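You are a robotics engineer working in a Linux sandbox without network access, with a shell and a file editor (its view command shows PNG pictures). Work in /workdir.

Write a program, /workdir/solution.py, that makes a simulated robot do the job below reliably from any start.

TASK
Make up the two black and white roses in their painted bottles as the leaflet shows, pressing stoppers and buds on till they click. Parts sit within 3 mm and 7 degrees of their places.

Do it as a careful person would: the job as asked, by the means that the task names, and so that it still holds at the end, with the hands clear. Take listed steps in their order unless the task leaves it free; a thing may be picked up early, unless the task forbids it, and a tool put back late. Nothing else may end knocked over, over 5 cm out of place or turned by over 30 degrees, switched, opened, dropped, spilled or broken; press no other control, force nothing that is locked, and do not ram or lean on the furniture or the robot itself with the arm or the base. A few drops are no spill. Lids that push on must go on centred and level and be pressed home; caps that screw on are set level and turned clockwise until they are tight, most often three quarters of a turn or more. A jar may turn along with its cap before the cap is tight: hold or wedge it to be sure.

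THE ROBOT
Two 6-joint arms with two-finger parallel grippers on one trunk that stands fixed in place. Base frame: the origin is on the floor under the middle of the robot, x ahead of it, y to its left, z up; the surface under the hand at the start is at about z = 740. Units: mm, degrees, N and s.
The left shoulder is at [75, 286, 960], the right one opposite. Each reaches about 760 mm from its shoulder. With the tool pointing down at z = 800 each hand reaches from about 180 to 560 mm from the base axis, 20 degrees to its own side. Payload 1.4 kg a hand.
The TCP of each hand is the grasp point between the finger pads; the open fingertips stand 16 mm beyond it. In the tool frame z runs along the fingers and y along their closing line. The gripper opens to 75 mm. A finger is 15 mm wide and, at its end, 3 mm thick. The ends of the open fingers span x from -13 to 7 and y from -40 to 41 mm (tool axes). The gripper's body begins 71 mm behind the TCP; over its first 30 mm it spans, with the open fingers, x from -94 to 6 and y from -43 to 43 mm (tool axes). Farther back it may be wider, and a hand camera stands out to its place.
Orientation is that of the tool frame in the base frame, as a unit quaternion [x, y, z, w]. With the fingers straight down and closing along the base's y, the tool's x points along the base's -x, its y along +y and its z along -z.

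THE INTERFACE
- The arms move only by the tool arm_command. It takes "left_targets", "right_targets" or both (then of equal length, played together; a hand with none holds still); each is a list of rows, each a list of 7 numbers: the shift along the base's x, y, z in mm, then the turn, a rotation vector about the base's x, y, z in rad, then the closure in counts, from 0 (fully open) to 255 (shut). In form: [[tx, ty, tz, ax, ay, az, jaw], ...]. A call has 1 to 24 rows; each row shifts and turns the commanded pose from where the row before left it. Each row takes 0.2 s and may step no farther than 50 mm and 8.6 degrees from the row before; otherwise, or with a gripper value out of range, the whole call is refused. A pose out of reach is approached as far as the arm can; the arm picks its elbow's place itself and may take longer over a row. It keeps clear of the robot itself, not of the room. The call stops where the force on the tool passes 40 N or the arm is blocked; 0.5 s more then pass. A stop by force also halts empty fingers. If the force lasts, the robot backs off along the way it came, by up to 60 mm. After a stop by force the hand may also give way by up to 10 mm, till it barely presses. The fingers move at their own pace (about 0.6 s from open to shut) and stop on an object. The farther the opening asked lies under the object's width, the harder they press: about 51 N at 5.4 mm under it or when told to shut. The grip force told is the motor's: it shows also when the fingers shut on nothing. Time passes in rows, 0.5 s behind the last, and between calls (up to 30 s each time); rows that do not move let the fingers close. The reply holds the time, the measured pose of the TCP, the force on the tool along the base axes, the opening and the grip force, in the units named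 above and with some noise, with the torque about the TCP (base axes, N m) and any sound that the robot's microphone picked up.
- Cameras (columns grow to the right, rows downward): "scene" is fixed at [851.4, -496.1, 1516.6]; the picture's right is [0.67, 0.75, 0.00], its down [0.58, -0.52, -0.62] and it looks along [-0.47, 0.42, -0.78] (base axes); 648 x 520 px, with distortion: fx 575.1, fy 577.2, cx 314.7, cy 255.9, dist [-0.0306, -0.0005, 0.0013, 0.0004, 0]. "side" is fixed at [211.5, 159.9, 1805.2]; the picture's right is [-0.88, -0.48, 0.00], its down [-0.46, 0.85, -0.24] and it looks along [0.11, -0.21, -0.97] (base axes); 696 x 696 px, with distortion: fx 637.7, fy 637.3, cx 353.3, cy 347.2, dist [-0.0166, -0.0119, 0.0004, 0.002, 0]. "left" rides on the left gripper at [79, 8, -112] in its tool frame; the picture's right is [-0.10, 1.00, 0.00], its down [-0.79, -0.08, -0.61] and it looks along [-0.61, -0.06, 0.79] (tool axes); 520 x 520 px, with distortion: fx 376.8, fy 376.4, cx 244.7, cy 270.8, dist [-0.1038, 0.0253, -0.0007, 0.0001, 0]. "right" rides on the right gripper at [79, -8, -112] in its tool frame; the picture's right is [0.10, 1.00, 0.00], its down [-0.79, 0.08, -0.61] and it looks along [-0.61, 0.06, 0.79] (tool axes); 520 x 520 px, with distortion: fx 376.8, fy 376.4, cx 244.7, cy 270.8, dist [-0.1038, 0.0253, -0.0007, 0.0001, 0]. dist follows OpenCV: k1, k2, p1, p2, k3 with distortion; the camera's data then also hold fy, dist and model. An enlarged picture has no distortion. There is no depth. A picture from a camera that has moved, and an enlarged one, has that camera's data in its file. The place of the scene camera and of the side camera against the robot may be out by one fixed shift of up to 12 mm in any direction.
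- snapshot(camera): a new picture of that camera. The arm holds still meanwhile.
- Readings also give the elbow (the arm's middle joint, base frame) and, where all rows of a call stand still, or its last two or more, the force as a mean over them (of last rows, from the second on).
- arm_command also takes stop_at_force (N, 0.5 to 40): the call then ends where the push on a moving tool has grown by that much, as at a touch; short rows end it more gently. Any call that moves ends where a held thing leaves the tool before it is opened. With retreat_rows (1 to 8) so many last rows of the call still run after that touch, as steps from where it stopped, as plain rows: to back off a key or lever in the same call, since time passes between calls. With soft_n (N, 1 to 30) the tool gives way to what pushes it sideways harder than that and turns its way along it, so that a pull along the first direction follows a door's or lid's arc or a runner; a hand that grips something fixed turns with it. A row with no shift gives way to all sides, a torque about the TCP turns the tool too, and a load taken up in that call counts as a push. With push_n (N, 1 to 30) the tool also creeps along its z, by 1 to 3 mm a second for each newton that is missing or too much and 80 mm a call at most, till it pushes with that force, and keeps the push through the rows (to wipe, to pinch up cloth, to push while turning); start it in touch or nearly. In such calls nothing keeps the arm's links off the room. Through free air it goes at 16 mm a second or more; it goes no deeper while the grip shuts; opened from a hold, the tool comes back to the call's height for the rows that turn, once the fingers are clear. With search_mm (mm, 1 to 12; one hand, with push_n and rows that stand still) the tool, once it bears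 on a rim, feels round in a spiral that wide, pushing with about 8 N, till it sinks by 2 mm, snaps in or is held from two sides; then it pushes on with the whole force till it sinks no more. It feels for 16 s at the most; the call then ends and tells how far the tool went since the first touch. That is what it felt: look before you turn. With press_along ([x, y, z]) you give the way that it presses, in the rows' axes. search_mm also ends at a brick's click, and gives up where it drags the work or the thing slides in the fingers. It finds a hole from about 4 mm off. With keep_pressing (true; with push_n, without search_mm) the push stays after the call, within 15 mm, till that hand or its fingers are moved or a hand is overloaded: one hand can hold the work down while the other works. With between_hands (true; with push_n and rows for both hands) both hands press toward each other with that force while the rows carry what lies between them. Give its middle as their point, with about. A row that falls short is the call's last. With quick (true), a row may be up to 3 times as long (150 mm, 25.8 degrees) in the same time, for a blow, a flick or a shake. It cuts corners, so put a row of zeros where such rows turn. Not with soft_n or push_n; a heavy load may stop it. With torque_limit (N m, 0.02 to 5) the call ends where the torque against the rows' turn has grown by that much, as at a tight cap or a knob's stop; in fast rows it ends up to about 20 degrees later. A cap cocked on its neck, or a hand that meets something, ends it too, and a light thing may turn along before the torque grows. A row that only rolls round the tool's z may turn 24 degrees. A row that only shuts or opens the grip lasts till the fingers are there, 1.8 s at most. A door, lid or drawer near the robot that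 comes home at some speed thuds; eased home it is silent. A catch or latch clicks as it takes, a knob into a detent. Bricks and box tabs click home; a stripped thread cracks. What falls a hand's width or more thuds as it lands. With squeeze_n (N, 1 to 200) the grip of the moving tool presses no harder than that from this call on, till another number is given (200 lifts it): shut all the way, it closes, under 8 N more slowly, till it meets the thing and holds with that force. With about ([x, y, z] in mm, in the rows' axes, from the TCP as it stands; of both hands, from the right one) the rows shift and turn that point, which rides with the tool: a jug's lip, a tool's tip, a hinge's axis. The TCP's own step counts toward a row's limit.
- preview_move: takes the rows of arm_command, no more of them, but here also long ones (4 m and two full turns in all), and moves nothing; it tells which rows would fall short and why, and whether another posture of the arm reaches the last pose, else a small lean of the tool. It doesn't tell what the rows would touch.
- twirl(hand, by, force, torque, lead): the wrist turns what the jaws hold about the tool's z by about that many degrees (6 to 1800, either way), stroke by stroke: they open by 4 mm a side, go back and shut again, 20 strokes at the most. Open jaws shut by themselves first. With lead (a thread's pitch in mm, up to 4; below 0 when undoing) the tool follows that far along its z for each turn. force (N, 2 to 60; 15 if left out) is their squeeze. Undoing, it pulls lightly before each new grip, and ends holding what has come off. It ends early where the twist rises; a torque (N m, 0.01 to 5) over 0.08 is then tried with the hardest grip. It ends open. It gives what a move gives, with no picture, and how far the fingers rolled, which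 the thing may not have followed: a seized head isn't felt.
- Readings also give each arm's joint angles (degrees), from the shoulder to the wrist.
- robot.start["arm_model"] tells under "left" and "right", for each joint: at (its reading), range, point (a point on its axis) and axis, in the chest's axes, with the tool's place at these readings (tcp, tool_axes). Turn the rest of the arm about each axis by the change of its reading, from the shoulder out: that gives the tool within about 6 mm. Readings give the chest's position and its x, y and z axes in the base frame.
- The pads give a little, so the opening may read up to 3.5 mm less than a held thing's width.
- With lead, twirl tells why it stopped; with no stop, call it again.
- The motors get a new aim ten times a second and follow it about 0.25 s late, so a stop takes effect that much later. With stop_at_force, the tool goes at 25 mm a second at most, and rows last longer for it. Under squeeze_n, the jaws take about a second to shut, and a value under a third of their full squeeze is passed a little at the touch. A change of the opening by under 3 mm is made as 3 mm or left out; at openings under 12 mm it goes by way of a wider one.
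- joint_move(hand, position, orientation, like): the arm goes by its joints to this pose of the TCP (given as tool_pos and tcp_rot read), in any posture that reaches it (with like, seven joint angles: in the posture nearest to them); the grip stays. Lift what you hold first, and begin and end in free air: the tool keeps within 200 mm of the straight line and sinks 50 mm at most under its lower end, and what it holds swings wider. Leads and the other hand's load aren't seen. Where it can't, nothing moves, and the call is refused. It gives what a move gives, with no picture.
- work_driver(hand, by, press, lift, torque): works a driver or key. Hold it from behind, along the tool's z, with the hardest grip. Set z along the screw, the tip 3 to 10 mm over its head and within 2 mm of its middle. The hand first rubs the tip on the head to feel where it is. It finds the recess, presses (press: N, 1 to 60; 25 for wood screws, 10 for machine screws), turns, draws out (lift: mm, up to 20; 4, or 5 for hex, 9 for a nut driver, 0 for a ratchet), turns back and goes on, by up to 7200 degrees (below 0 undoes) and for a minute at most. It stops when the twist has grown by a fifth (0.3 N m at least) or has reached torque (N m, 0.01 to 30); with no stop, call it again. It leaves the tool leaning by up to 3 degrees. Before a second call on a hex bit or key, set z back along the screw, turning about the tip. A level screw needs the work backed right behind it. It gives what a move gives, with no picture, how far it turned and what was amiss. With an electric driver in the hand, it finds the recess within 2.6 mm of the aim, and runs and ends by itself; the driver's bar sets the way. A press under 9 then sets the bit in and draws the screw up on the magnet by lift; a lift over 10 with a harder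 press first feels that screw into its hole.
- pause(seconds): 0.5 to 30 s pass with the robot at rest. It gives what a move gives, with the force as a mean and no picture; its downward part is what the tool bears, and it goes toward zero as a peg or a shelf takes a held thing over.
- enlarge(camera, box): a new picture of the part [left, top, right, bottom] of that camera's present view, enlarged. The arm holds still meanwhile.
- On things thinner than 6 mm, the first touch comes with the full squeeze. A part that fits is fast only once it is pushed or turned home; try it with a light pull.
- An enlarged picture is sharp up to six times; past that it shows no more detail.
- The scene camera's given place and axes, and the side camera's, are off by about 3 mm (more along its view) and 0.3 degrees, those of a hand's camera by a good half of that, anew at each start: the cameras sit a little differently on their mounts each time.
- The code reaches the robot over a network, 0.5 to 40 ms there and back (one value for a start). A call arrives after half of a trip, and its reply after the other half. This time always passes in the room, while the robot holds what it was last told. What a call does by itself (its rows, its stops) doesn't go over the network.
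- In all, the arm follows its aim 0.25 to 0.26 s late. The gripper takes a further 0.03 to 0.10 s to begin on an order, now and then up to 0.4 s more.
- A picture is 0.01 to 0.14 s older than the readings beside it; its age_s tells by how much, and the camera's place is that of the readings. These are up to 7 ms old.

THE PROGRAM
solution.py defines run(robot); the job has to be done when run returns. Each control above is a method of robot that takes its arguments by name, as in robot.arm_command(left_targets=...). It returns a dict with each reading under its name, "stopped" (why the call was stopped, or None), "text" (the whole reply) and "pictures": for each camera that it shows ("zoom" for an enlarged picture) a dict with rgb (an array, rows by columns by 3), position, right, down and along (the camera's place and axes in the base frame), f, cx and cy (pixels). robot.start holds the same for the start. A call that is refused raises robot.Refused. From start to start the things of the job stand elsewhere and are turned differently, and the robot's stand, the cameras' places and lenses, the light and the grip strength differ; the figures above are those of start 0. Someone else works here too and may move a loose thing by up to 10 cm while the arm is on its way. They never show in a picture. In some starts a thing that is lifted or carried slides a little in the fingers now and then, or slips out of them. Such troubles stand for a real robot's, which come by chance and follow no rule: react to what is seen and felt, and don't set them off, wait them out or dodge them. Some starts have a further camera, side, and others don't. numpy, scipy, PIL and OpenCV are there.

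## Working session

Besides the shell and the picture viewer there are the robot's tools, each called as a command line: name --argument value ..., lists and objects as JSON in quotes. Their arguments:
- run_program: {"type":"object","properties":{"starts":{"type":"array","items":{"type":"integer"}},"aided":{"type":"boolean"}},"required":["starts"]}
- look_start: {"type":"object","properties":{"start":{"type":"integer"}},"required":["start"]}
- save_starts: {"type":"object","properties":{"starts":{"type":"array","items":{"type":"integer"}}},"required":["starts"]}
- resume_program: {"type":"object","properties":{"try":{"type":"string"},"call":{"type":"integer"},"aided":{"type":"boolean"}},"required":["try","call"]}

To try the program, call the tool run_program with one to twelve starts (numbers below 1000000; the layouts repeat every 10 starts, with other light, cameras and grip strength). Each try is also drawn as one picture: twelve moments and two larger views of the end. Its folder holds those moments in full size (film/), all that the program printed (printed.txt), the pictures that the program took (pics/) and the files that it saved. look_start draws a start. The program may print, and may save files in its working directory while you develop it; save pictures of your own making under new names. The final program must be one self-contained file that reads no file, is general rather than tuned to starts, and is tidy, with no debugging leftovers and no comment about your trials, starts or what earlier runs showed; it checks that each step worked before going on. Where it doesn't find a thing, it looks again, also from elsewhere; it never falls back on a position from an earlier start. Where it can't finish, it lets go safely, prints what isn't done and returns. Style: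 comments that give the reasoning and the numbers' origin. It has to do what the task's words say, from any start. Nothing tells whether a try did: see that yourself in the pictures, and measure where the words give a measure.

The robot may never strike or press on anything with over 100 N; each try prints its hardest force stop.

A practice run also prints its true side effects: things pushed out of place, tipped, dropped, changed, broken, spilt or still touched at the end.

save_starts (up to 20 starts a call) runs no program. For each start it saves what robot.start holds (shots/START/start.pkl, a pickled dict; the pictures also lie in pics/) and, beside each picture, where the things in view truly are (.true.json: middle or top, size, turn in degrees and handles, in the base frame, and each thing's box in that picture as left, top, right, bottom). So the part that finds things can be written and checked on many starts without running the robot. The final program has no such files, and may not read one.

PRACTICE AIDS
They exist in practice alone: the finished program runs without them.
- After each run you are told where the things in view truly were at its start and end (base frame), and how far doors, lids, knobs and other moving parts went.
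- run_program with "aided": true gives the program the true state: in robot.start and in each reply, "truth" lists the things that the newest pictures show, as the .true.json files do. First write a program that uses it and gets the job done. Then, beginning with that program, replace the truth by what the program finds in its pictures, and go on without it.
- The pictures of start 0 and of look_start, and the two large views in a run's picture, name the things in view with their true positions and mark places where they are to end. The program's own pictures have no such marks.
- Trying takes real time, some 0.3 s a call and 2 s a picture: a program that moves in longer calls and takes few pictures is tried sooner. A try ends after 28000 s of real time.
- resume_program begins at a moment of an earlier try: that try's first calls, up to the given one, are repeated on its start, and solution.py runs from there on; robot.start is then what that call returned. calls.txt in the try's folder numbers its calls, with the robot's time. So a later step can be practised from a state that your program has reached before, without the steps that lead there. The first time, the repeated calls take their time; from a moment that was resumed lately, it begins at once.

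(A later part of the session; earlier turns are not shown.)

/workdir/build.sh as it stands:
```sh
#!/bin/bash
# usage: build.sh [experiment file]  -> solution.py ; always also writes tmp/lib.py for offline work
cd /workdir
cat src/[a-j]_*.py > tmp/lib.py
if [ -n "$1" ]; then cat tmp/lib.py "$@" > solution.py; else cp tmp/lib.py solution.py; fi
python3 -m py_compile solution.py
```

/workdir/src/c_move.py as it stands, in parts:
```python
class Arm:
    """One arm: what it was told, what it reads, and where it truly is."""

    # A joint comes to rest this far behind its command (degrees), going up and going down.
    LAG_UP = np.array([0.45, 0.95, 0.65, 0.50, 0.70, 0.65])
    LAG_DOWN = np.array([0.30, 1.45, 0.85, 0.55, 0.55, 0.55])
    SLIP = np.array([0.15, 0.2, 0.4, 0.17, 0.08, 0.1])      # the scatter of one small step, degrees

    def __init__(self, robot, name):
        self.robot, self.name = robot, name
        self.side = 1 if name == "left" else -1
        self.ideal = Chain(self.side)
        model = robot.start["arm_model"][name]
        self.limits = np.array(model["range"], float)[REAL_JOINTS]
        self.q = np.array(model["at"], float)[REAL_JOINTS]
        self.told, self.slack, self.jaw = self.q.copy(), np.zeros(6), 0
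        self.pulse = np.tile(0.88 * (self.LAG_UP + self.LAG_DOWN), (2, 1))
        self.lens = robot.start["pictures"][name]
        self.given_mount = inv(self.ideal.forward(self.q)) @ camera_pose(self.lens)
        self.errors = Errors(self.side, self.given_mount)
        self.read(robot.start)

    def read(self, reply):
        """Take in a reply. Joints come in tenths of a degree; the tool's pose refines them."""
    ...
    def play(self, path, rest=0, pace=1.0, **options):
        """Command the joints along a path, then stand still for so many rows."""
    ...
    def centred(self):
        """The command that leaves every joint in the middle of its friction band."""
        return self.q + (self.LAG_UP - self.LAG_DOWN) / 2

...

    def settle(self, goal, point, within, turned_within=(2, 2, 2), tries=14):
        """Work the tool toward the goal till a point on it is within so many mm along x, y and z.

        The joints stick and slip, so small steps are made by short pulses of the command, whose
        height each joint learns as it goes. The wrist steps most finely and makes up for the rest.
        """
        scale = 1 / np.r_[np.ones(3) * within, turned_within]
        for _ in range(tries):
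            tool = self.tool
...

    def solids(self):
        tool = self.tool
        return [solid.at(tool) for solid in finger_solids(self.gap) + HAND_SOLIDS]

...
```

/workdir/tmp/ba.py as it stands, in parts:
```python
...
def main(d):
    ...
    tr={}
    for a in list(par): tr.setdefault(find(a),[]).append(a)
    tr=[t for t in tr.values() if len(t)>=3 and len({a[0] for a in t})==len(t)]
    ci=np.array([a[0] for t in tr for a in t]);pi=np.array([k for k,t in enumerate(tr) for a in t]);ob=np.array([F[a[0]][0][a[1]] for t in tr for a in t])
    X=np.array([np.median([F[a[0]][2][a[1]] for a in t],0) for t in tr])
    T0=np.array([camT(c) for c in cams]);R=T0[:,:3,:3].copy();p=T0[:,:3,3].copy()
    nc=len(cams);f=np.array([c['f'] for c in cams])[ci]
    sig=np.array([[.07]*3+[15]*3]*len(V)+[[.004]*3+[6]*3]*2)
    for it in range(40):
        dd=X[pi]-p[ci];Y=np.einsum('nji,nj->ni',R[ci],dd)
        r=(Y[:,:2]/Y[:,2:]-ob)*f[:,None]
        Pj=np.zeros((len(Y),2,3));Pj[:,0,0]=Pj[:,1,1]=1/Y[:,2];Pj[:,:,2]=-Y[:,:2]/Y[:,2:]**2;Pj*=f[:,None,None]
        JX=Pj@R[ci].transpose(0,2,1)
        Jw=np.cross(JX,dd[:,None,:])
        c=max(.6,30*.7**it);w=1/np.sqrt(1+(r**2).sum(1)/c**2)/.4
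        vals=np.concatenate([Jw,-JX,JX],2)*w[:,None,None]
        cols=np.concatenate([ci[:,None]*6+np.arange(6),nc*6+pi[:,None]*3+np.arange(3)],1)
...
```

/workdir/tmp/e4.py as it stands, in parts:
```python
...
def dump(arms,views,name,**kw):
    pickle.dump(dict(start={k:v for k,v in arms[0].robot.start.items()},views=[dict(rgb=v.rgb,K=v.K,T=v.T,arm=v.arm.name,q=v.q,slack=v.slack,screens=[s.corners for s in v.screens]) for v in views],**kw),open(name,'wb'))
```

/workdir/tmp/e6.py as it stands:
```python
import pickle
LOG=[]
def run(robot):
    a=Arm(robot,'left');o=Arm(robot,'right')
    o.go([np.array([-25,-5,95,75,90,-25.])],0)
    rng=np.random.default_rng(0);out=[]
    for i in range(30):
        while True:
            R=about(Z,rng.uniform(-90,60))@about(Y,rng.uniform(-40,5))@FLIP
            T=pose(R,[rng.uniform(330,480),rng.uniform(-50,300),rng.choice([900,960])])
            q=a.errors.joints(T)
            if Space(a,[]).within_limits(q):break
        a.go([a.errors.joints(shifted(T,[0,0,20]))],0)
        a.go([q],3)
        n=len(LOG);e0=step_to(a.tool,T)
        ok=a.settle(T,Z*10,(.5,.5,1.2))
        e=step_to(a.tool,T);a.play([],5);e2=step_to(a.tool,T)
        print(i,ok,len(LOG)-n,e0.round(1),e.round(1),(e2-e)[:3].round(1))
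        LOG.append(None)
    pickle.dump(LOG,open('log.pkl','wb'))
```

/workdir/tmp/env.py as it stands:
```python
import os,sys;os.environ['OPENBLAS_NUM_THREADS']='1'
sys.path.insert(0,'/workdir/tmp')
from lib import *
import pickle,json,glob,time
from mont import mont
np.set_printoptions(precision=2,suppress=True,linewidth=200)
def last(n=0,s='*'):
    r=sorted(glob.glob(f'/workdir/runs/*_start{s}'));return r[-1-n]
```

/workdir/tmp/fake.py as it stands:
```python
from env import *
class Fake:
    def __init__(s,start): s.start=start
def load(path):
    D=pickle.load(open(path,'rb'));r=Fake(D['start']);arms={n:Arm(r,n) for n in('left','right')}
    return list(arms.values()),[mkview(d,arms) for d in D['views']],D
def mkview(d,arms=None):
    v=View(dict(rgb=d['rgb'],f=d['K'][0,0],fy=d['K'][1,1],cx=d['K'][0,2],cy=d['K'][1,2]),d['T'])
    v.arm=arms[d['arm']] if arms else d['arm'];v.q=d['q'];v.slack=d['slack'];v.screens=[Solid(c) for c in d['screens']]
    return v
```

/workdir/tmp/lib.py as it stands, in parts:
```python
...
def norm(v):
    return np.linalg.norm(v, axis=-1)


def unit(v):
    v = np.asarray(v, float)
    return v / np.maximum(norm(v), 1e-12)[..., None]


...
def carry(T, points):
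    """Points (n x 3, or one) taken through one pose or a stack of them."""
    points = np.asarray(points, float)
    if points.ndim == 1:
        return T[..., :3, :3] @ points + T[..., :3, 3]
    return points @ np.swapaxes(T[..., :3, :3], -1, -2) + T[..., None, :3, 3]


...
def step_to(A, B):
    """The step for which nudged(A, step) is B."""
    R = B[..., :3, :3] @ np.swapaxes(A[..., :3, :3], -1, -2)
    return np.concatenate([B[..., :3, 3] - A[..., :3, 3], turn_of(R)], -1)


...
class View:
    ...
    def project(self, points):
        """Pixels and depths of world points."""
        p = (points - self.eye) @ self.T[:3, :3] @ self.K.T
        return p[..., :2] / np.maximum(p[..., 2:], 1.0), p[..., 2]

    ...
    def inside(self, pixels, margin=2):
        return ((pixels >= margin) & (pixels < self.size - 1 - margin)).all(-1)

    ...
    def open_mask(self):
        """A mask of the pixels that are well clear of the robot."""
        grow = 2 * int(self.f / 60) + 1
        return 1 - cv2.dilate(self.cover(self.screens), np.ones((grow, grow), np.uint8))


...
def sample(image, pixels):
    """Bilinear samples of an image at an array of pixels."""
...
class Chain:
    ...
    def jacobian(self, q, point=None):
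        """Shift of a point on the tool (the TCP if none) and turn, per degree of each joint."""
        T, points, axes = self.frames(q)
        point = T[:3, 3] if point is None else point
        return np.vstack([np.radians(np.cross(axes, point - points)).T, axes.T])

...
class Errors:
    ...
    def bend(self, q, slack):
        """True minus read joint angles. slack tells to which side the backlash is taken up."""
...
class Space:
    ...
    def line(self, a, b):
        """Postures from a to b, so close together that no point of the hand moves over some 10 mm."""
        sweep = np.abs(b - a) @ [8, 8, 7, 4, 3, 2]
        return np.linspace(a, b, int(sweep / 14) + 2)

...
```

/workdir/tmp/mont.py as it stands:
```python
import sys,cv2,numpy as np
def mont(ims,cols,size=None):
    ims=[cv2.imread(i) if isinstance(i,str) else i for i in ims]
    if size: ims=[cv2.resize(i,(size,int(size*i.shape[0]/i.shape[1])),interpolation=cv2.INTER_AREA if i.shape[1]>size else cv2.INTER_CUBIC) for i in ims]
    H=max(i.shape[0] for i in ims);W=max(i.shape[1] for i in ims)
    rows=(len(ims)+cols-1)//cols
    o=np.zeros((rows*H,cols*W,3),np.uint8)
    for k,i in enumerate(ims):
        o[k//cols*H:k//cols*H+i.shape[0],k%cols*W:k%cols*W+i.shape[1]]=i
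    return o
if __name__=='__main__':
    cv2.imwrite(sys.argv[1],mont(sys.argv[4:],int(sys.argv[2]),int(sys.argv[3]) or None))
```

run_program --starts '[6]' --aided true

```text
start 6: the program ran to its end; ended at 393 s after 249 calls; force stops 0; side effects: none; picture: runs/013_start6/film.png
truly, at the start (base frame, mm): bud bottle middle [518.0, 114.0, 806.0], turned 82.0 degrees; leaf sprig middle [573.0, 282.0, 763.0], turned -83.0 degrees; stem sleeve middle [364.0, -334.0, 763.0], turned 148.0 degrees; calyx middle [370.0, 119.0, 754.0], turned 60.0 degrees; large petal cup middle [440.0, -195.0, 762.0], turned 143.0 degrees; medium petal cup middle [460.0, 238.0, 762.0], turned -129.0 degrees; small petal cup middle [501.0, -407.0, 752.0], turned 24.0 degrees; bud bottle middle [566.0, -122.0, 796.0], turned 117.0 degrees; leaf sprig middle [392.0, -133.0, 763.0], turned -2.0 degrees; stem sleeve middle [473.0, 184.0, 763.0], turned -25.0 degrees; calyx middle [404.0, -281.0, 754.0], turned 30.0 degrees; large petal cup middle [295.0, 219.0, 762.0], turned 73.0 degrees; medium petal cup middle [643.0, -270.0, 753.0], turned -178.0 degrees; small petal cup middle [273.0, 85.0, 753.0], turned 143.0 degrees; name plate middle [545.0, -5.0, 772.0], turned -90.0 degrees; stopper stem middle [525.0, 235.0, 809.0], turned -90.0 degrees
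truly, at the end (base frame, mm): bud bottle middle [518.0, 114.0, 806.0], turned 82.0 degrees; leaf sprig middle [573.0, 282.0, 763.0], turned -83.0 degrees; stem sleeve middle [364.0, -334.0, 763.0], turned 148.0 degrees; calyx middle [370.0, 119.0, 754.0], turned 60.0 degrees; large petal cup middle [440.0, -195.0, 762.0], turned 143.0 degrees; medium petal cup middle [460.0, 238.0, 762.0], turned -129.0 degrees; small petal cup middle [501.0, -407.0, 752.0], turned 24.0 degrees; bud bottle middle [566.0, -122.0, 796.0], turned 117.0 degrees; leaf sprig middle [392.0, -133.0, 763.0], turned -2.0 degrees; stem sleeve middle [473.0, 184.0, 763.0], turned -25.0 degrees; calyx middle [404.0, -281.0, 754.0], turned 30.0 degrees; large petal cup middle [295.0, 219.0, 762.0], turned 73.0 degrees; medium petal cup middle [643.0, -270.0, 753.0], turned -178.0 degrees; small petal cup middle [273.0, 85.0, 753.0], turned 143.0 degrees; name plate middle [545.0, -5.0, 772.0], turned -90.0 degrees; stopper stem middle [525.0, 235.0, 809.0], turned -90.0 degrees
-0.1 -0.3  1. ] [0. 0. 0.]
2 True 2 [ 0.9  0.1  0.1 -0.1 -0.2  0. ] [ 0.2  0.2  0.2 -0.2 -0.1 -1.2] [-0. -0.  0.]
3 True 4 [ 2.1 -1.8  1.4 -0.  -0.5 -0. ] [-0.1 -0.2  0.7  0.3 -0.   0.4] [ 0. -0. -0.]
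4 True 0 [-0.1 -0.3 -1.2 -0.  -0.1 -0.1] [-0.1 -0.3 -1.2 -0.  -0.1 -0.1] [ 0.1 -0.1  0.3]
5 False 14 [ 4.4  1.   0.6  0.  -0.3  0.2] [-0.5  0.1  0.5 -0.3  0.8  0.8] [-0.1  0.  -0.1]
6 False 14 [ 1.9 -0.1 -0.6  0.  -0.1  0.1] [ 0.1 -0.1 -0.6 -0.1  0.3 -2.2] [ 0. -0. -0.]
7 False 14 [ 1.3 -0.5 -1.1  0.1 -0.   0. ] [-0.  -0.8 -1.3  0.1  0.1  2.9] [-0.1  0.  -0.1]
8 True 1 [-0.4 -0.  -3.3 -0.1  0.1  0.2] [-0.2  0.3 -1.  -0.2 -0.3 -0.4] [0. 0. 0.]
9 True 0 [-0.1 -0.4  0.1 -0.1 -0.3 -0.2] [-0.1 -0.4  0.1 -0.1 -0.3 -0.2] [ 0.  -0.   0.1]
10 True 2 [-0.1  1.9  1.7 -0.2 -0.3  0.2] [-0.3  0.2  0.4 -0.4 -0.3 -1.1] [0. 0. 0.]
11 True 1 [-0.8 -0.3 -1.9 -0.2  0.1  0. ] [ 0.1  0.1  0.2 -0.4 -0.1  0.1] [-0.  0. -0.]
12 True 4 [ 1.8 -0.8  2.2 -0.2 -0.4  0.2] [ 0.   0.2  0.9  0.5  0.1 -1.7] [-0.3  0.2 -0.5]
13 True 5 [ 2.4 -0.3  1.2 -0.1 -0.5  0.4] [ 0.4 -0.3  0.4 -0.3  0.4  1.9] [0. 0. 0.]
14 True 1 [-0.2 -0.8 -0.2 -0.1  0.2 -0.2] [-0.1 -0.5 -0.3  0.   0.2 -0.2] [-0.  0.  0.]
15 True 2 [ 0.6 -1.8 -0.7 -0.2 -0.5 -0.1] [-0.2 -0.2 -0.8  0.3 -0.3 -1.1] [0. 0. 0.]
16 False 14 [-0.9  0.5  0.5  0.1  0.2  0.1] [-0.8 -0.8  0.   0.2  0.3  2. ] [0. 0. 0.]
17 True 2 [ 1.4  0.9  0.5  0.  -0.2  0.4] [ 0.1 -0.2 -0.9 -0.7  0.2 -1.1] [ 0. -0.  0.]
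18 True 2 [ 1.2 -0.9  1.4  0.3 -0.2 -0.1] [ 0.3 -0.2 -0.6  0.9  0.8 -1.5] [ 0. -0. -0.]
19 True 0 [ 0.3  0.3 -0.  -0.  -0.3  0.1] [ 0.3  0.3 -0.  -0.  -0.3  0.1] [ 0.1 -0.   0.1]
20 True 2 [ 3.1  0.6  0.4 -0.4 -0.4  0.1] [ 0.3  0.2  0.4 -0.5  0.3  1.2] [ 0. -0.  0.]
21 True 2 [ 1.1 -0.4  0.6 -0.1 -0.3  0.1] [ 0.  -0.3 -0.9 -0.   0.2  2. ] [0. 0. 0.]
22 False 14 [ 1.3 -1.1 -0.5 -0.2  0.1  0.3] [-0.1 -0.1 -0.2 -0.1  1.  -2.1] [ 0.2 -0.2  0.1]
23 True 9 [ 2.8  0.8 -1.4 -0.   0.   0.2] [ 0.4 -0.  -1.1 -0.3  0.8 -1.8] [ 0. -0.  0.]
24 True 5 [ 2.2  1.4 -1.3  0.2 -0.  -0.2] [ 0.2  0.2 -0.7 -0.2  0.8 -0.8] [0. 0. 0.]
25 True 3 [ 2.1  0.4  0.  -0.  -0.2 -0.1] [-0.3 -0.   0.4 -0.4  0.5 -1.6] [-0.  0. -0.]
26 False 14 [ 1.3  1.8  1.9 -0.5 -0.4  0. ] [ 1.6 -0.9  5.7 -2.  -0.  -1.9] [ 0.1 -0.  -0.1]
27 True 4 [ 2.8 -0.3  0.8 -0.   0.2  0.1] [ 0.   0.2 -0.2 -0.1  1.5 -1.2] [0. 0. 0.]
28 False 14 [ 3.7 -2.8 -1.2 -0.1 -0.3  0. ] [ 0.8 -0.1  2.2  0.7  1.7 -0.6] [ 0. -0. -0.]
29 True 7 [-1.2  1.7 -2.7  0.   0.1 -0.3] [-0.6 -0.  -0.2 -0.5 -0.4  0.1] [ 0.1 -0.   0.1]
```

```bash
cd /workdir/tmp; python3 - <<'E'
from env import *
L=pickle.load(open('/workdir/runs/013_start6/log.pkl','rb'))
E=[l for l in L if l]
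for far in(0,1):
  W=np.array([l[1] for l in E if l[0]==far]);G=np.array([l[2] for l in E if l[0]==far])
  for j in range(6):
    m=abs(W[:,j])>(1e-6 if not far else Arm.SLIP[j])
    r=(G[m,j]-W[m,j])*np.sign(W[m,j])
    print(far,j,m.sum(),'want %.2f over %.2f sd %.2f stuck %.2f| idle sd %.2f'%(abs(W[m,j]).mean() if m.any() else 0,r.mean() if m.any() else 0,r.std() if m.any() else 0,(abs(G[m,j])<.04).mean() if m.any() else 0,G[~m,j].std()))
print(E[-1][3])
k=0
for l in L:
    if l is None:k+=1;continue
    if k in(26,28,5):print(k,int(l[0]),(l[1]*100).round().astype(int),(l[2]*100).round().astype(int),l[4].round(1))
E
```

```text
0 0 0 want 0.00 over 0.00 sd 0.00 stuck 0.00| idle sd 0.06
0 1 5 want 0.30 over -0.12 sd 0.18 stuck 0.20| idle sd 0.02
0 2 0 want 0.00 over 0.00 sd 0.00 stuck 0.00| idle sd 0.14
0 3 2 want 0.34 over 0.15 sd 0.23 stuck 0.00| idle sd 0.03
0 4 6 want 0.14 over -0.06 sd 0.03 stuck 0.17| idle sd 0.03
0 5 63 want 0.07 over 0.00 sd 0.08 stuck 0.40| idle sd 0.02
1 0 0 want 0.00 over 0.00 sd 0.00 stuck 0.00| idle sd 0.08
1 1 22 want 0.32 over -0.07 sd 0.25 stuck 0.23| idle sd 0.04
1 2 0 want 0.00 over 0.00 sd 0.00 stuck 0.00| idle sd 0.26
1 3 17 want 0.55 over 0.01 sd 0.23 stuck 0.06| idle sd 0.12
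1 4 69 want 0.36 over -0.18 sd 0.15 stuck 0.36| idle sd 0.06
1 5 62 want 0.94 over -0.10 sd 0.16 stuck 0.08| idle sd 0.04
[[0.66 2.26 1.32 0.77 1.2  1.13]
 [0.66 2.34 1.32 1.   1.38 0.97]]
5 1 [  0   0   0 -99  33   0] [  4 -10   1 -69  21   0] [ 4.4  1.   0.6  0.  -0.3  0.2]
5 1 [  0   0   0 -32  27   0] [  3  -1   0 -48   8  -3] [ 1.4  0.8  0.5 -0.   0.4  0.2]
5 1 [  0   0   0   0   0 -81] [  2   0  -1   0   0 -90] [-0.6  0.6  0.4 -0.1  0.9  0.1]
5 0 [ 0  0  0  0  0 -1] [ 3  0  0  0 -2 -5] [-0.6  0.   0.4 -0.3  0.8  0.9]
5 0 [0 0 0 0 0 5] [10  0  0  0  2  6] [-0.6 -0.   0.4 -0.3  0.8  1. ]
5 0 [0 0 0 0 0 6] [5 0 0 0 1 2] [-0.6 -0.   0.4 -0.3  0.8  1. ]
5 0 [0 0 0 0 0 8] [-5  0  0  0 -1  9] [-0.6 -0.   0.4 -0.3  0.8  1. ]
5 0 [0 0 0 0 0 6] [ 0  0 -1  0  0  0] [-0.6 -0.   0.4 -0.3  0.8  0.9]
5 0 [0 0 0 0 0 6] [-1  3 -4  3  0  4] [-0.6 -0.   0.4 -0.3  0.8  0.9]
5 0 [0 0 0 0 0 2] [-13   0  -1   0  -9   6] [-0.6 -0.   0.4 -0.3  0.8  0.9]
5 0 [ 0  0  0  0  0 -5] [14  0  0  0  9  5] [-0.6  0.   0.4 -0.3  0.8  0.8]
5 0 [ 0  0  0  0  0 -9] [  5  -2   0  -2   2 -13] [-0.6  0.1  0.4 -0.3  0.8  0.8]
5 0 [ 0  0  0  0  0 -6] [ 3  2  1 -1 -1  1] [-0.6  0.1  0.4 -0.3  0.8  0.8]
5 0 [ 0  0  0  0  0 -5] [ 0  0 -1  0  1 -4] [-0.6  0.1  0.4 -0.3  0.8  0.8]
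26 1 [ 0  0  0  0 70  0] [ 18   1 -98  53  82   2] [ 1.4  1.7  1.9 -0.5 -0.4  0. ]
26 1 [   0   28    0    0  -49 -183] [   3   47 -113   48  -23 -170] [-1.2  0.6 -2.1 -0.9  0.5 -0.2]
26 1 [  0  47   0  51   0 147] [  1  46 -27  99   4 128] [-2.4  0.6 -4.1 -1.   0.7  1.4]
26 1 [  0   0   0   0  40 214] [  9   6  59 -18  32 197] [ 0.8 -0.8 -1.3 -1.4 -0.3  0.3]
26 1 [   0    0    0  -56    0 -183] [  -1   -1   17  -54  -12 -174] [ 2.1 -0.1  1.5 -1.5 -0.5 -1.6]
26 0 [  0 -29   0   0   0   0] [  -8   -3 -114   22   -2   -1] [ 0.6 -0.3  2.1 -1.6 -0.2 -0.1]
26 1 [  0  30   0  48   0 -17] [ 1 -1 -2 48  0 -2] [-1.9  1.7 -2.6 -1.   0.5 -0.1]
26 0 [  0  32   0   0   0 -21] [13  7 -2  0  5  0] [-0.4  0.4 -2.6 -1.3  0.1 -0. ]
26 1 [  0  31   0   0   0 -76] [ -1   2   4   3  -4 -38] [-0.1  0.9 -2.6 -1.3  0.2  0. ]
26 1 [  0  28   0   0   0 -31] [ -2  -2  60 -37  -4 -32] [-0.   0.5 -2.4 -1.4  0.1  0.4]
26 1 [  0   0   0   0  34 130] [  5   3 -12   6  21 134] [ 0.6 -0.2  0.  -1.7 -0.1  0.7]
26 1 [  0   0   0   0  25 -18] [  3  -1  51 -17  24  -4] [ 0.5  0.7 -0.  -1.4 -0.1 -0.5]
26 1 [  0 -26   0   0  38 124] [ -1 -58 112 -18  45 139] [ 1.1 -0.3  1.9 -1.8 -0.2 -0.5]
26 1 [  0 -34   0 -66   0   0] [   2  -13   88 -102    3    0] [ 2.6 -2.1  2.9 -2.1 -0.3 -1.9]
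28 1 [   0    0    0 -109   44    0] [  25   -8   22 -120    0    4] [ 3.8 -2.8 -1.2 -0.1 -0.3  0. ]
28 1 [ 0  0  0  0 87 42] [ 4 -1 19  2 33 79] [ 2.3  1.3 -0.3  0.7  0.3  0.2]
28 1 [ 0  0  0  0 66 62] [-2 -3 10  0 31 69] [ 1.9  0.7  0.1  0.8  0.7 -0.4]
28 1 [ 0  0  0  0 37 48] [  2  -2  66 -12   0  67] [ 1.2  0.2  0.1  0.9  1.2 -1. ]
28 1 [  0 -30   0 -54  41   0] [ -2 -15   3 -62  18   1] [ 2.5 -1.5  2.9  0.8  1.1 -1.5]
28 1 [  0   0   0   0  26 -15] [  6   7 -12  12   1   1] [ 0.6  0.3  1.6  1.3  1.7 -1.5]
28 1 [  0   0   0   0  37 -29] [ 0 -5  5 -7 -1 -1] [ 0.8  0.6  1.4  1.3  1.7 -1.4]
28 1 [  0   0   0   0  38 -29] [-5  1  0 -2 -2 -8] [ 0.8  0.6  1.4  1.3  1.7 -1.4]
28 1 [  0   0   0   0  38 -31] [ 5 -2  2 -8  0  1] [ 0.8  0.7  1.4  1.3  1.7 -1.4]
28 1 [  0   0   0   0  38 -69] [  0  -3   5  -3   3 -60] [ 0.6  0.9  1.4  1.4  1.7 -1.4]
28 1 [  0   0   0   0  39 -11] [  3   2   1 -22   1 -11] [ 0.9  0.6  1.4  1.1  1.6 -1. ]
28 1 [   0    0    0    0   44 -109] [  1  -2  22  -6  28 -60] [ 0.5  1.4  1.4  1.2  1.6 -0.9]
28 1 [ 0  0  0  0 22 44] [-3  0  0  0 -1 32] [ 0.7 -0.1  1.9  0.6  1.6 -0.4]
28 1 [ 0  0  0  0 22 26] [-5 -2  7 -2 -1  9] [ 0.6  0.   1.9  0.7  1.6 -0.6]
```

```bash
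cd /workdir && python3 - <<'E'
s=open('src/c_move.py').read()
a=s.index("    def settle(");b=s.index("    def solids(")
s=s[:a]+'''    def settle(self, goal, point, within, turned_within=(2.5, 2.5, 2.5), tries=14):
        """Work the tool toward the goal till a point on it is within so many mm along x, y and z.

        The joints stick and slip, so small steps are made by short pulses of the command, and the
        friction that each joint meets here is learnt on the way. The wrist steps most finely and
        makes up for the rest.
        """
        scale = 1 / np.r_[np.ones(3) * within, turned_within]
        middle, band = self.centred(), np.tile((self.LAG_UP + self.LAG_DOWN) / 2, (2, 1))
        choices = np.array(list(itertools.product((0, 1), repeat=6)))[1:]
        for _ in range(tries):
            tool, start = self.tool, self.q
            miss = np.r_[carry(goal, point) - carry(tool, point), step_to(tool, goal)[3:]] * scale
            if max(norm(miss[:2]), np.abs(miss[2:]).max()) < 1:
                return True
            # Among all sets of joints, move the one that is likely to leave the least miss.
            weight = np.array([1, 1, 1, 2, 2, 2]) * np.clip(np.abs(miss), 1, 2)
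            effect = self.errors.chain.jacobian(start + self.errors.bend(start, 0), carry(tool, point))
            effect, miss = effect * (scale * weight)[:, None], miss * weight
            steps = np.linalg.pinv(effect * choices[:, None]) @ miss * choices
            scatter = (self.SLIP + 0.1 * np.abs(steps)) * choices * norm(effect.T)
            want = steps[np.argmin(norm(miss - steps @ effect.T) ** 2 + norm(scatter) ** 2)]
            way = np.sign(want)
            sides = (way > 0).astype(int), np.arange(6)
            middle = np.where(way, self.centred(), middle)
            push = want + way * band[sides]
            # The motors' lag passes on little more than half of a pulse that lasts one row.
            short = np.abs(want) < 0.35
            rows = [middle + np.where(short, 0, push * share) for share in (0.6, 1)] if not short.all() else []
            self.play(rows + [middle + np.where(short, 1.8 * push, push), middle + want], 1)
            band[sides] += 0.7 * np.clip((want - (self.q - start)) * way, -0.2, 0.2)
            middle = np.where(way, self.centred(), middle)
            LOG.append((~short, want, self.q - start, band.copy(), miss / scale / weight))
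        return False

'''+s[b:]
s=s.replace("        self.pulse = np.tile(0.88 * (self.LAG_UP + self.LAG_DOWN), (2, 1))\n","")
s=s.replace("SLIP = np.array([0.15, 0.2, 0.4, 0.17, 0.08, 0.1])","SLIP = np.array([0.15, 0.2, 0.4, 0.15, 0.06, 0.1])")
open('src/c_move.py','w').write(s)
s=open('tmp/e6.py').read()
s=s.replace("print(i,ok,len(LOG)-n,e0.round(1),e.round(1),(e2-e)[:3].round(1))","out.append((ok,len(LOG)-n,e0,e,e2,a.q))").replace("pickle.dump(LOG,","pickle.dump((LOG,out),").replace("range(30)","range(40)")
open('tmp/e6.py','w').write(s)
E
./build.sh tmp/e6.py; cat > tmp/s.py <<'E'
from env import *
L,out=pickle.load(open(last()+'/log.pkl','rb'))
print([o[1] if o[0] else -1 for o in out]);print(np.std([o[2] for o in out],0),np.mean([o[2] for o in out],0),np.std([o[3] for o in out],0),np.std([o[4]-o[3] for o in out],0))
E=[l for l in L if l];W=np.array([l[1] for l in E]);G=np.array([l[2] for l in E]);F=np.array([l[0] for l in E])
for far in(0,1):
  for j in range(6):
    m=(abs(W[:,j])>1e-6)&(F[:,j]==far)
    r=(G[m,j]-W[m,j])*np.sign(W[m,j])
    if m.any():print(far,j,m.sum(),'want %.2f over %.2f sd %.2f stuck %.2f'%(abs(W[m,j]).mean(),r.mean(),r.std(),(abs(G[m,j])<.04).mean()))
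print([G[W[:,j]==0,j].std().round(2).item() for j in range(6)])
k=0;bad=[i for i,o in enumerate(out) if not o[0]][:2];print([out[i][5].round() for i in bad])
for l in L:
    if l is None:k+=1;continue
    if k in bad:print(k,(l[1]*100).round().astype(int),(l[2]*100).round().astype(int),l[4].round(1))
E
```

```text
(no output)
```

run_program --starts '[1]' --aided true

```text
start 1: the program ran to its end; ended at 438 s after 291 calls; force stops 0; side effects: none; picture: runs/014_start1/film.png
truly, at the start (base frame, mm): bud bottle middle [545.0, 95.0, 806.0], turned -104.0 degrees; leaf sprig middle [663.0, 256.0, 754.0], turned -12.0 degrees; stem sleeve middle [354.0, -97.0, 763.0], turned -175.0 degrees; calyx middle [491.0, 155.0, 754.0], turned 70.0 degrees; large petal cup middle [458.0, -286.0, 762.0], turned -72.0 degrees; medium petal cup middle [272.0, 288.0, 755.0], turned 156.0 degrees; small petal cup middle [571.0, -407.0, 752.0], turned -86.0 degrees; bud bottle middle [541.0, -67.0, 796.0], turned 180.0 degrees; leaf sprig middle [643.0, -368.0, 754.0], turned -28.0 degrees; stem sleeve middle [309.0, 114.0, 763.0], turned -137.0 degrees; calyx middle [520.0, -401.0, 745.0], turned -115.0 degrees; large petal cup middle [395.0, 330.0, 762.0], turned 93.0 degrees; medium petal cup middle [459.0, -175.0, 762.0], turned 100.0 degrees; small petal cup middle [409.0, 143.0, 761.0], turned 65.0 degrees; name plate middle [545.0, -5.0, 772.0], turned -90.0 degrees; stopper stem middle [525.0, 235.0, 809.0], turned -90.0 degrees
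truly, at the end (base frame, mm): bud bottle middle [545.0, 95.0, 806.0], turned -104.0 degrees; leaf sprig middle [663.0, 256.0, 754.0], turned -12.0 degrees; stem sleeve middle [354.0, -97.0, 763.0], turned -175.0 degrees; calyx middle [491.0, 155.0, 754.0], turned 70.0 degrees; large petal cup middle [458.0, -286.0, 762.0], turned -72.0 degrees; medium petal cup middle [272.0, 288.0, 755.0], turned 156.0 degrees; small petal cup middle [571.0, -407.0, 752.0], turned -86.0 degrees; bud bottle middle [541.0, -67.0, 796.0], turned 180.0 degrees; leaf sprig middle [643.0, -368.0, 754.0], turned -28.0 degrees; stem sleeve middle [309.0, 114.0, 763.0], turned -137.0 degrees; calyx middle [520.0, -401.0, 745.0], turned -115.0 degrees; large petal cup middle [395.0, 330.0, 762.0], turned 93.0 degrees; medium petal cup middle [459.0, -175.0, 762.0], turned 100.0 degrees; small petal cup middle [409.0, 143.0, 761.0], turned 65.0 degrees; name plate middle [545.0, -5.0, 772.0], turned -90.0 degrees; stopper stem middle [525.0, 235.0, 809.0], turned -90.0 degrees
```

```bash
cd /workdir/tmp; python3 s.py
```

```text
[1, 0, 4, -1, 1, -1, 3, 1, 2, 0, 4, 5, 1, -1, 1, 5, 2, 5, 4, 4, 1, 3, 2, 1, 2, 3, -1, 2, -1, 6, 2, 8, 10, 3, 1, 2, 2, 0, 7, 2]
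[1.61 1.43 2.09 0.21 0.32 0.18] [ 0.24  0.55 -0.58 -0.09 -0.1   0.11] [0.29 0.21 0.7  0.52 0.45 0.96] [0.04 0.05 0.07 0.01 0.01 0.  ]
0 1 21 want 0.28 over 0.26 sd 0.28 stuck 0.10
0 3 7 want 0.30 over -0.05 sd 0.30 stuck 0.00
0 4 53 want 0.21 over 0.00 sd 0.10 stuck 0.09
0 5 69 want 0.12 over 0.03 sd 0.10 stuck 0.28
1 1 32 want 0.48 over -0.13 sd 0.28 stuck 0.28
1 3 24 want 0.54 over -0.26 sd 0.22 stuck 0.08
1 4 29 want 0.63 over -0.09 sd 0.13 stuck 0.00
1 5 64 want 1.49 over -0.10 sd 0.14 stuck 0.00
[0.09, 0.04, 0.09, 0.07, 0.04, 0.04]
[array([ 27.,  22.,  98.,  36., 112.,  40.]), array([-0.,  9., 98., 60., 91.,  8.])]
3 [  0 -55   0  59 -55   0] [  2 -30  -2  -2 -31   1] [-2.2 -0.8  2.9  0.1 -0.3  0.3]
3 [  0 -37   0  60 -34   0] [  3 -10  -1  40 -28   0] [-2.2 -0.1  1.7  0.3 -0.2  0.4]
3 [   0    0    0    0  -19 -117] [ -2   1  -1   0 -30 -91] [-0.8  0.4  1.5  0.5 -0.5  0.5]
3 [ 0  0  0  0 22  0] [ 2 -1  0 -1 21  6] [-0.2  0.6  1.7  0.3 -0.8  1.4]
3 [ 0  0  0  0 15  0] [-1  1 -2  7 20  3] [-0.3  0.4  1.6  0.2 -0.8  1.4]
3 [ 0  0  0  0  0 41] [ -2  -3   7 -10  -3  52] [-0.3 -0.2  1.6  0.  -0.7  1.3]
3 [ 0  0  0  0  0 -6] [ 9  2 -5  2  3 -1] [-0.4  0.1  1.5  0.2 -0.6  0.9]
3 [ 0  0  0  0 15  0] [-3 -1  2  0  6 -7] [-0.2  0.5  1.5  0.2 -0.6  0.9]
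3 [  0   0   0   0   0 -21] [  0   0   3  -4   0 -32] [-0.3  0.3  1.4  0.2 -0.6  0.9]
3 [0 0 0 0 0 1] [ 3  1 -3  7  0  8] [-0.3  0.1  1.4  0.1 -0.7  1.1]
3 [0 0 0 0 6 0] [-8 -2  0 -1  1  1] [-0.3  0.2  1.4  0.1 -0.7  1.2]
3 [ 0  0  0  0  0 -5] [-14   5  -7   5   3 -19] [-0.3  0.2  1.4  0.1 -0.6  1.2]
3 [0 0 0 0 0 5] [ 1 -1  0 -1 -3 -3] [-0.3  0.1  1.3  0.  -0.6  1.2]
3 [0 0 0 0 0 7] [ 8  0  0  1  2 13] [-0.4  0.1  1.3 -0.  -0.7  1.2]
5 [  0   0   0 -92   0  22] [ -1  -2   0 -78   8  14] [ 4.1 -0.2  0.   0.2 -0.4 -0. ]
5 [ 0  0  0  0  0 38] [18 -1  0  1 10 36] [ 0.7 -0.2 -0.1  0.2  0.4 -0.1]
5 [ 0  0  0  0  0 12] [ 4  1 -1 -1 -1 13] [ 0.7 -0.1 -0.1  0.2  0.4 -0.5]
5 [ 0  0  0  0  0 -2] [-2 -1  1  1  1 -1] [ 0.7  0.  -0.1  0.3  0.4 -0.6]
5 [ 0  0  0  0  0 -2] [-2  0  0  0  1 -1] [ 0.7  0.  -0.1  0.3  0.4 -0.6]
5 [ 0  0  0  0  0 -1] [ 5  0 -1  0 -1 -2] [ 0.7  0.  -0.1  0.3  0.4 -0.6]
5 [ 0  0  0  0  0 -1] [-1  0  0  0  0  0] [ 0.7  0.  -0.1  0.3  0.4 -0.6]
5 [ 0  0  0  0  0 -1] [ 6  2  3  0  0 -5] [ 0.7  0.  -0.1  0.3  0.4 -0.6]
5 [0 0 0 0 0 2] [-3  0  0  0 -1 16] [ 0.7  0.  -0.   0.3  0.4 -0.6]
5 [ 0  0  0  0  0 -3] [3 0 0 0 2 1] [ 0.7  0.1 -0.   0.3  0.4 -0.7]
5 [ 0  0  0  0  0 -1] [ 0 -1 -1  1  0  0] [ 0.7  0.  -0.   0.3  0.4 -0.7]
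5 [ 0  0  0  0  0 -1] [ 2  0  0  0 -1  1] [ 0.7  0.  -0.   0.3  0.4 -0.7]
5 [ 0  0  0  0  0 -2] [-6  0  0  0 -1 -2] [ 0.7  0.  -0.   0.3  0.4 -0.7]
5 [ 0  0  0  0  0 -1] [ 4 -1  0 -3  2  1] [ 0.7  0.  -0.   0.3  0.4 -0.7]
```

```bash
cd /workdir && python3 - <<'E'
s=open('src/c_move.py').read()
a=s.index("            # Among all sets");b=s.index("            way = np.sign(want)")
s=s[:a]+'''            # Among all sets of joints, move the one that is likeliest to end within the bounds.
            weight = np.array([1, 1, 1, 1.6, 1.6, 1.6])
            effect = self.errors.chain.jacobian(start + self.errors.bend(start, 0), carry(tool, point))
            effect, miss = effect * (scale * weight)[:, None], miss * weight
            steps = np.linalg.pinv(effect * choices[:, None]) @ miss * choices
            made = steps + luck * (self.SLIP + 0.1 * np.abs(steps)) * choices
            left = miss - made @ effect.T
            want = steps[np.argmax((1 / (1 + norm(left[..., :2]) ** 6 + (left[..., 2:] ** 6).sum(-1))).mean(0))]
'''+s[b:]
s=s.replace("        for _ in range(tries):\n            tool, start","        luck = np.random.default_rng(0).normal(size=(100, 1, 6))\n        for _ in range(tries):\n            tool, start")
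s=s.replace("            LOG.append((~short, want, self.q - start, band.copy(), miss / scale / weight))\n","")
open('src/c_move.py','w').write(s)
E
./build.sh; cd tmp; cat > t.py <<'E'
from shapes_dev import *
arms,views,D=load('/workdir/runs/012_start6/survey.pkl')
xs,ys=np.arange(-200,400,.75),np.arange(560,-560,-.75)
P=np.stack([*np.meshgrid(xs[::-1]+420.2,ys-4.6,indexing='ij'),np.full((len(xs),len(ys)),757.6)],-1)
best=np.full(P.shape[:2],-1.);im=np.zeros(P.shape,np.uint8)
for v in views:
    px,d=v.project(P);ok=v.inside(px)&(d>0)&(sample(v.open_mask(),px)>0)
    sc=np.where(ok,unit(v.eye-P)[...,2],-1);m=sc>best;im[m]=sample(v.rgb,px)[m];best[m]=sc[m]
for x in range(-200,400,50): r=int((399.25-x)/.75);cv2.line(im,(0,r),(12,r),(255,0,0));cv2.putText(im,str(x),(14,r+4),0,.4,(255,0,0))
for y in range(-550,560,50): c=int((560-y)/.75);cv2.line(im,(c,0),(c,12),(255,0,0));cv2.putText(im,str(y),(c-12,24),0,.4,(255,0,0))
cv2.imwrite('a.png',im[...,::-1])
E
python3 t.py
```

```text
(no output)
```

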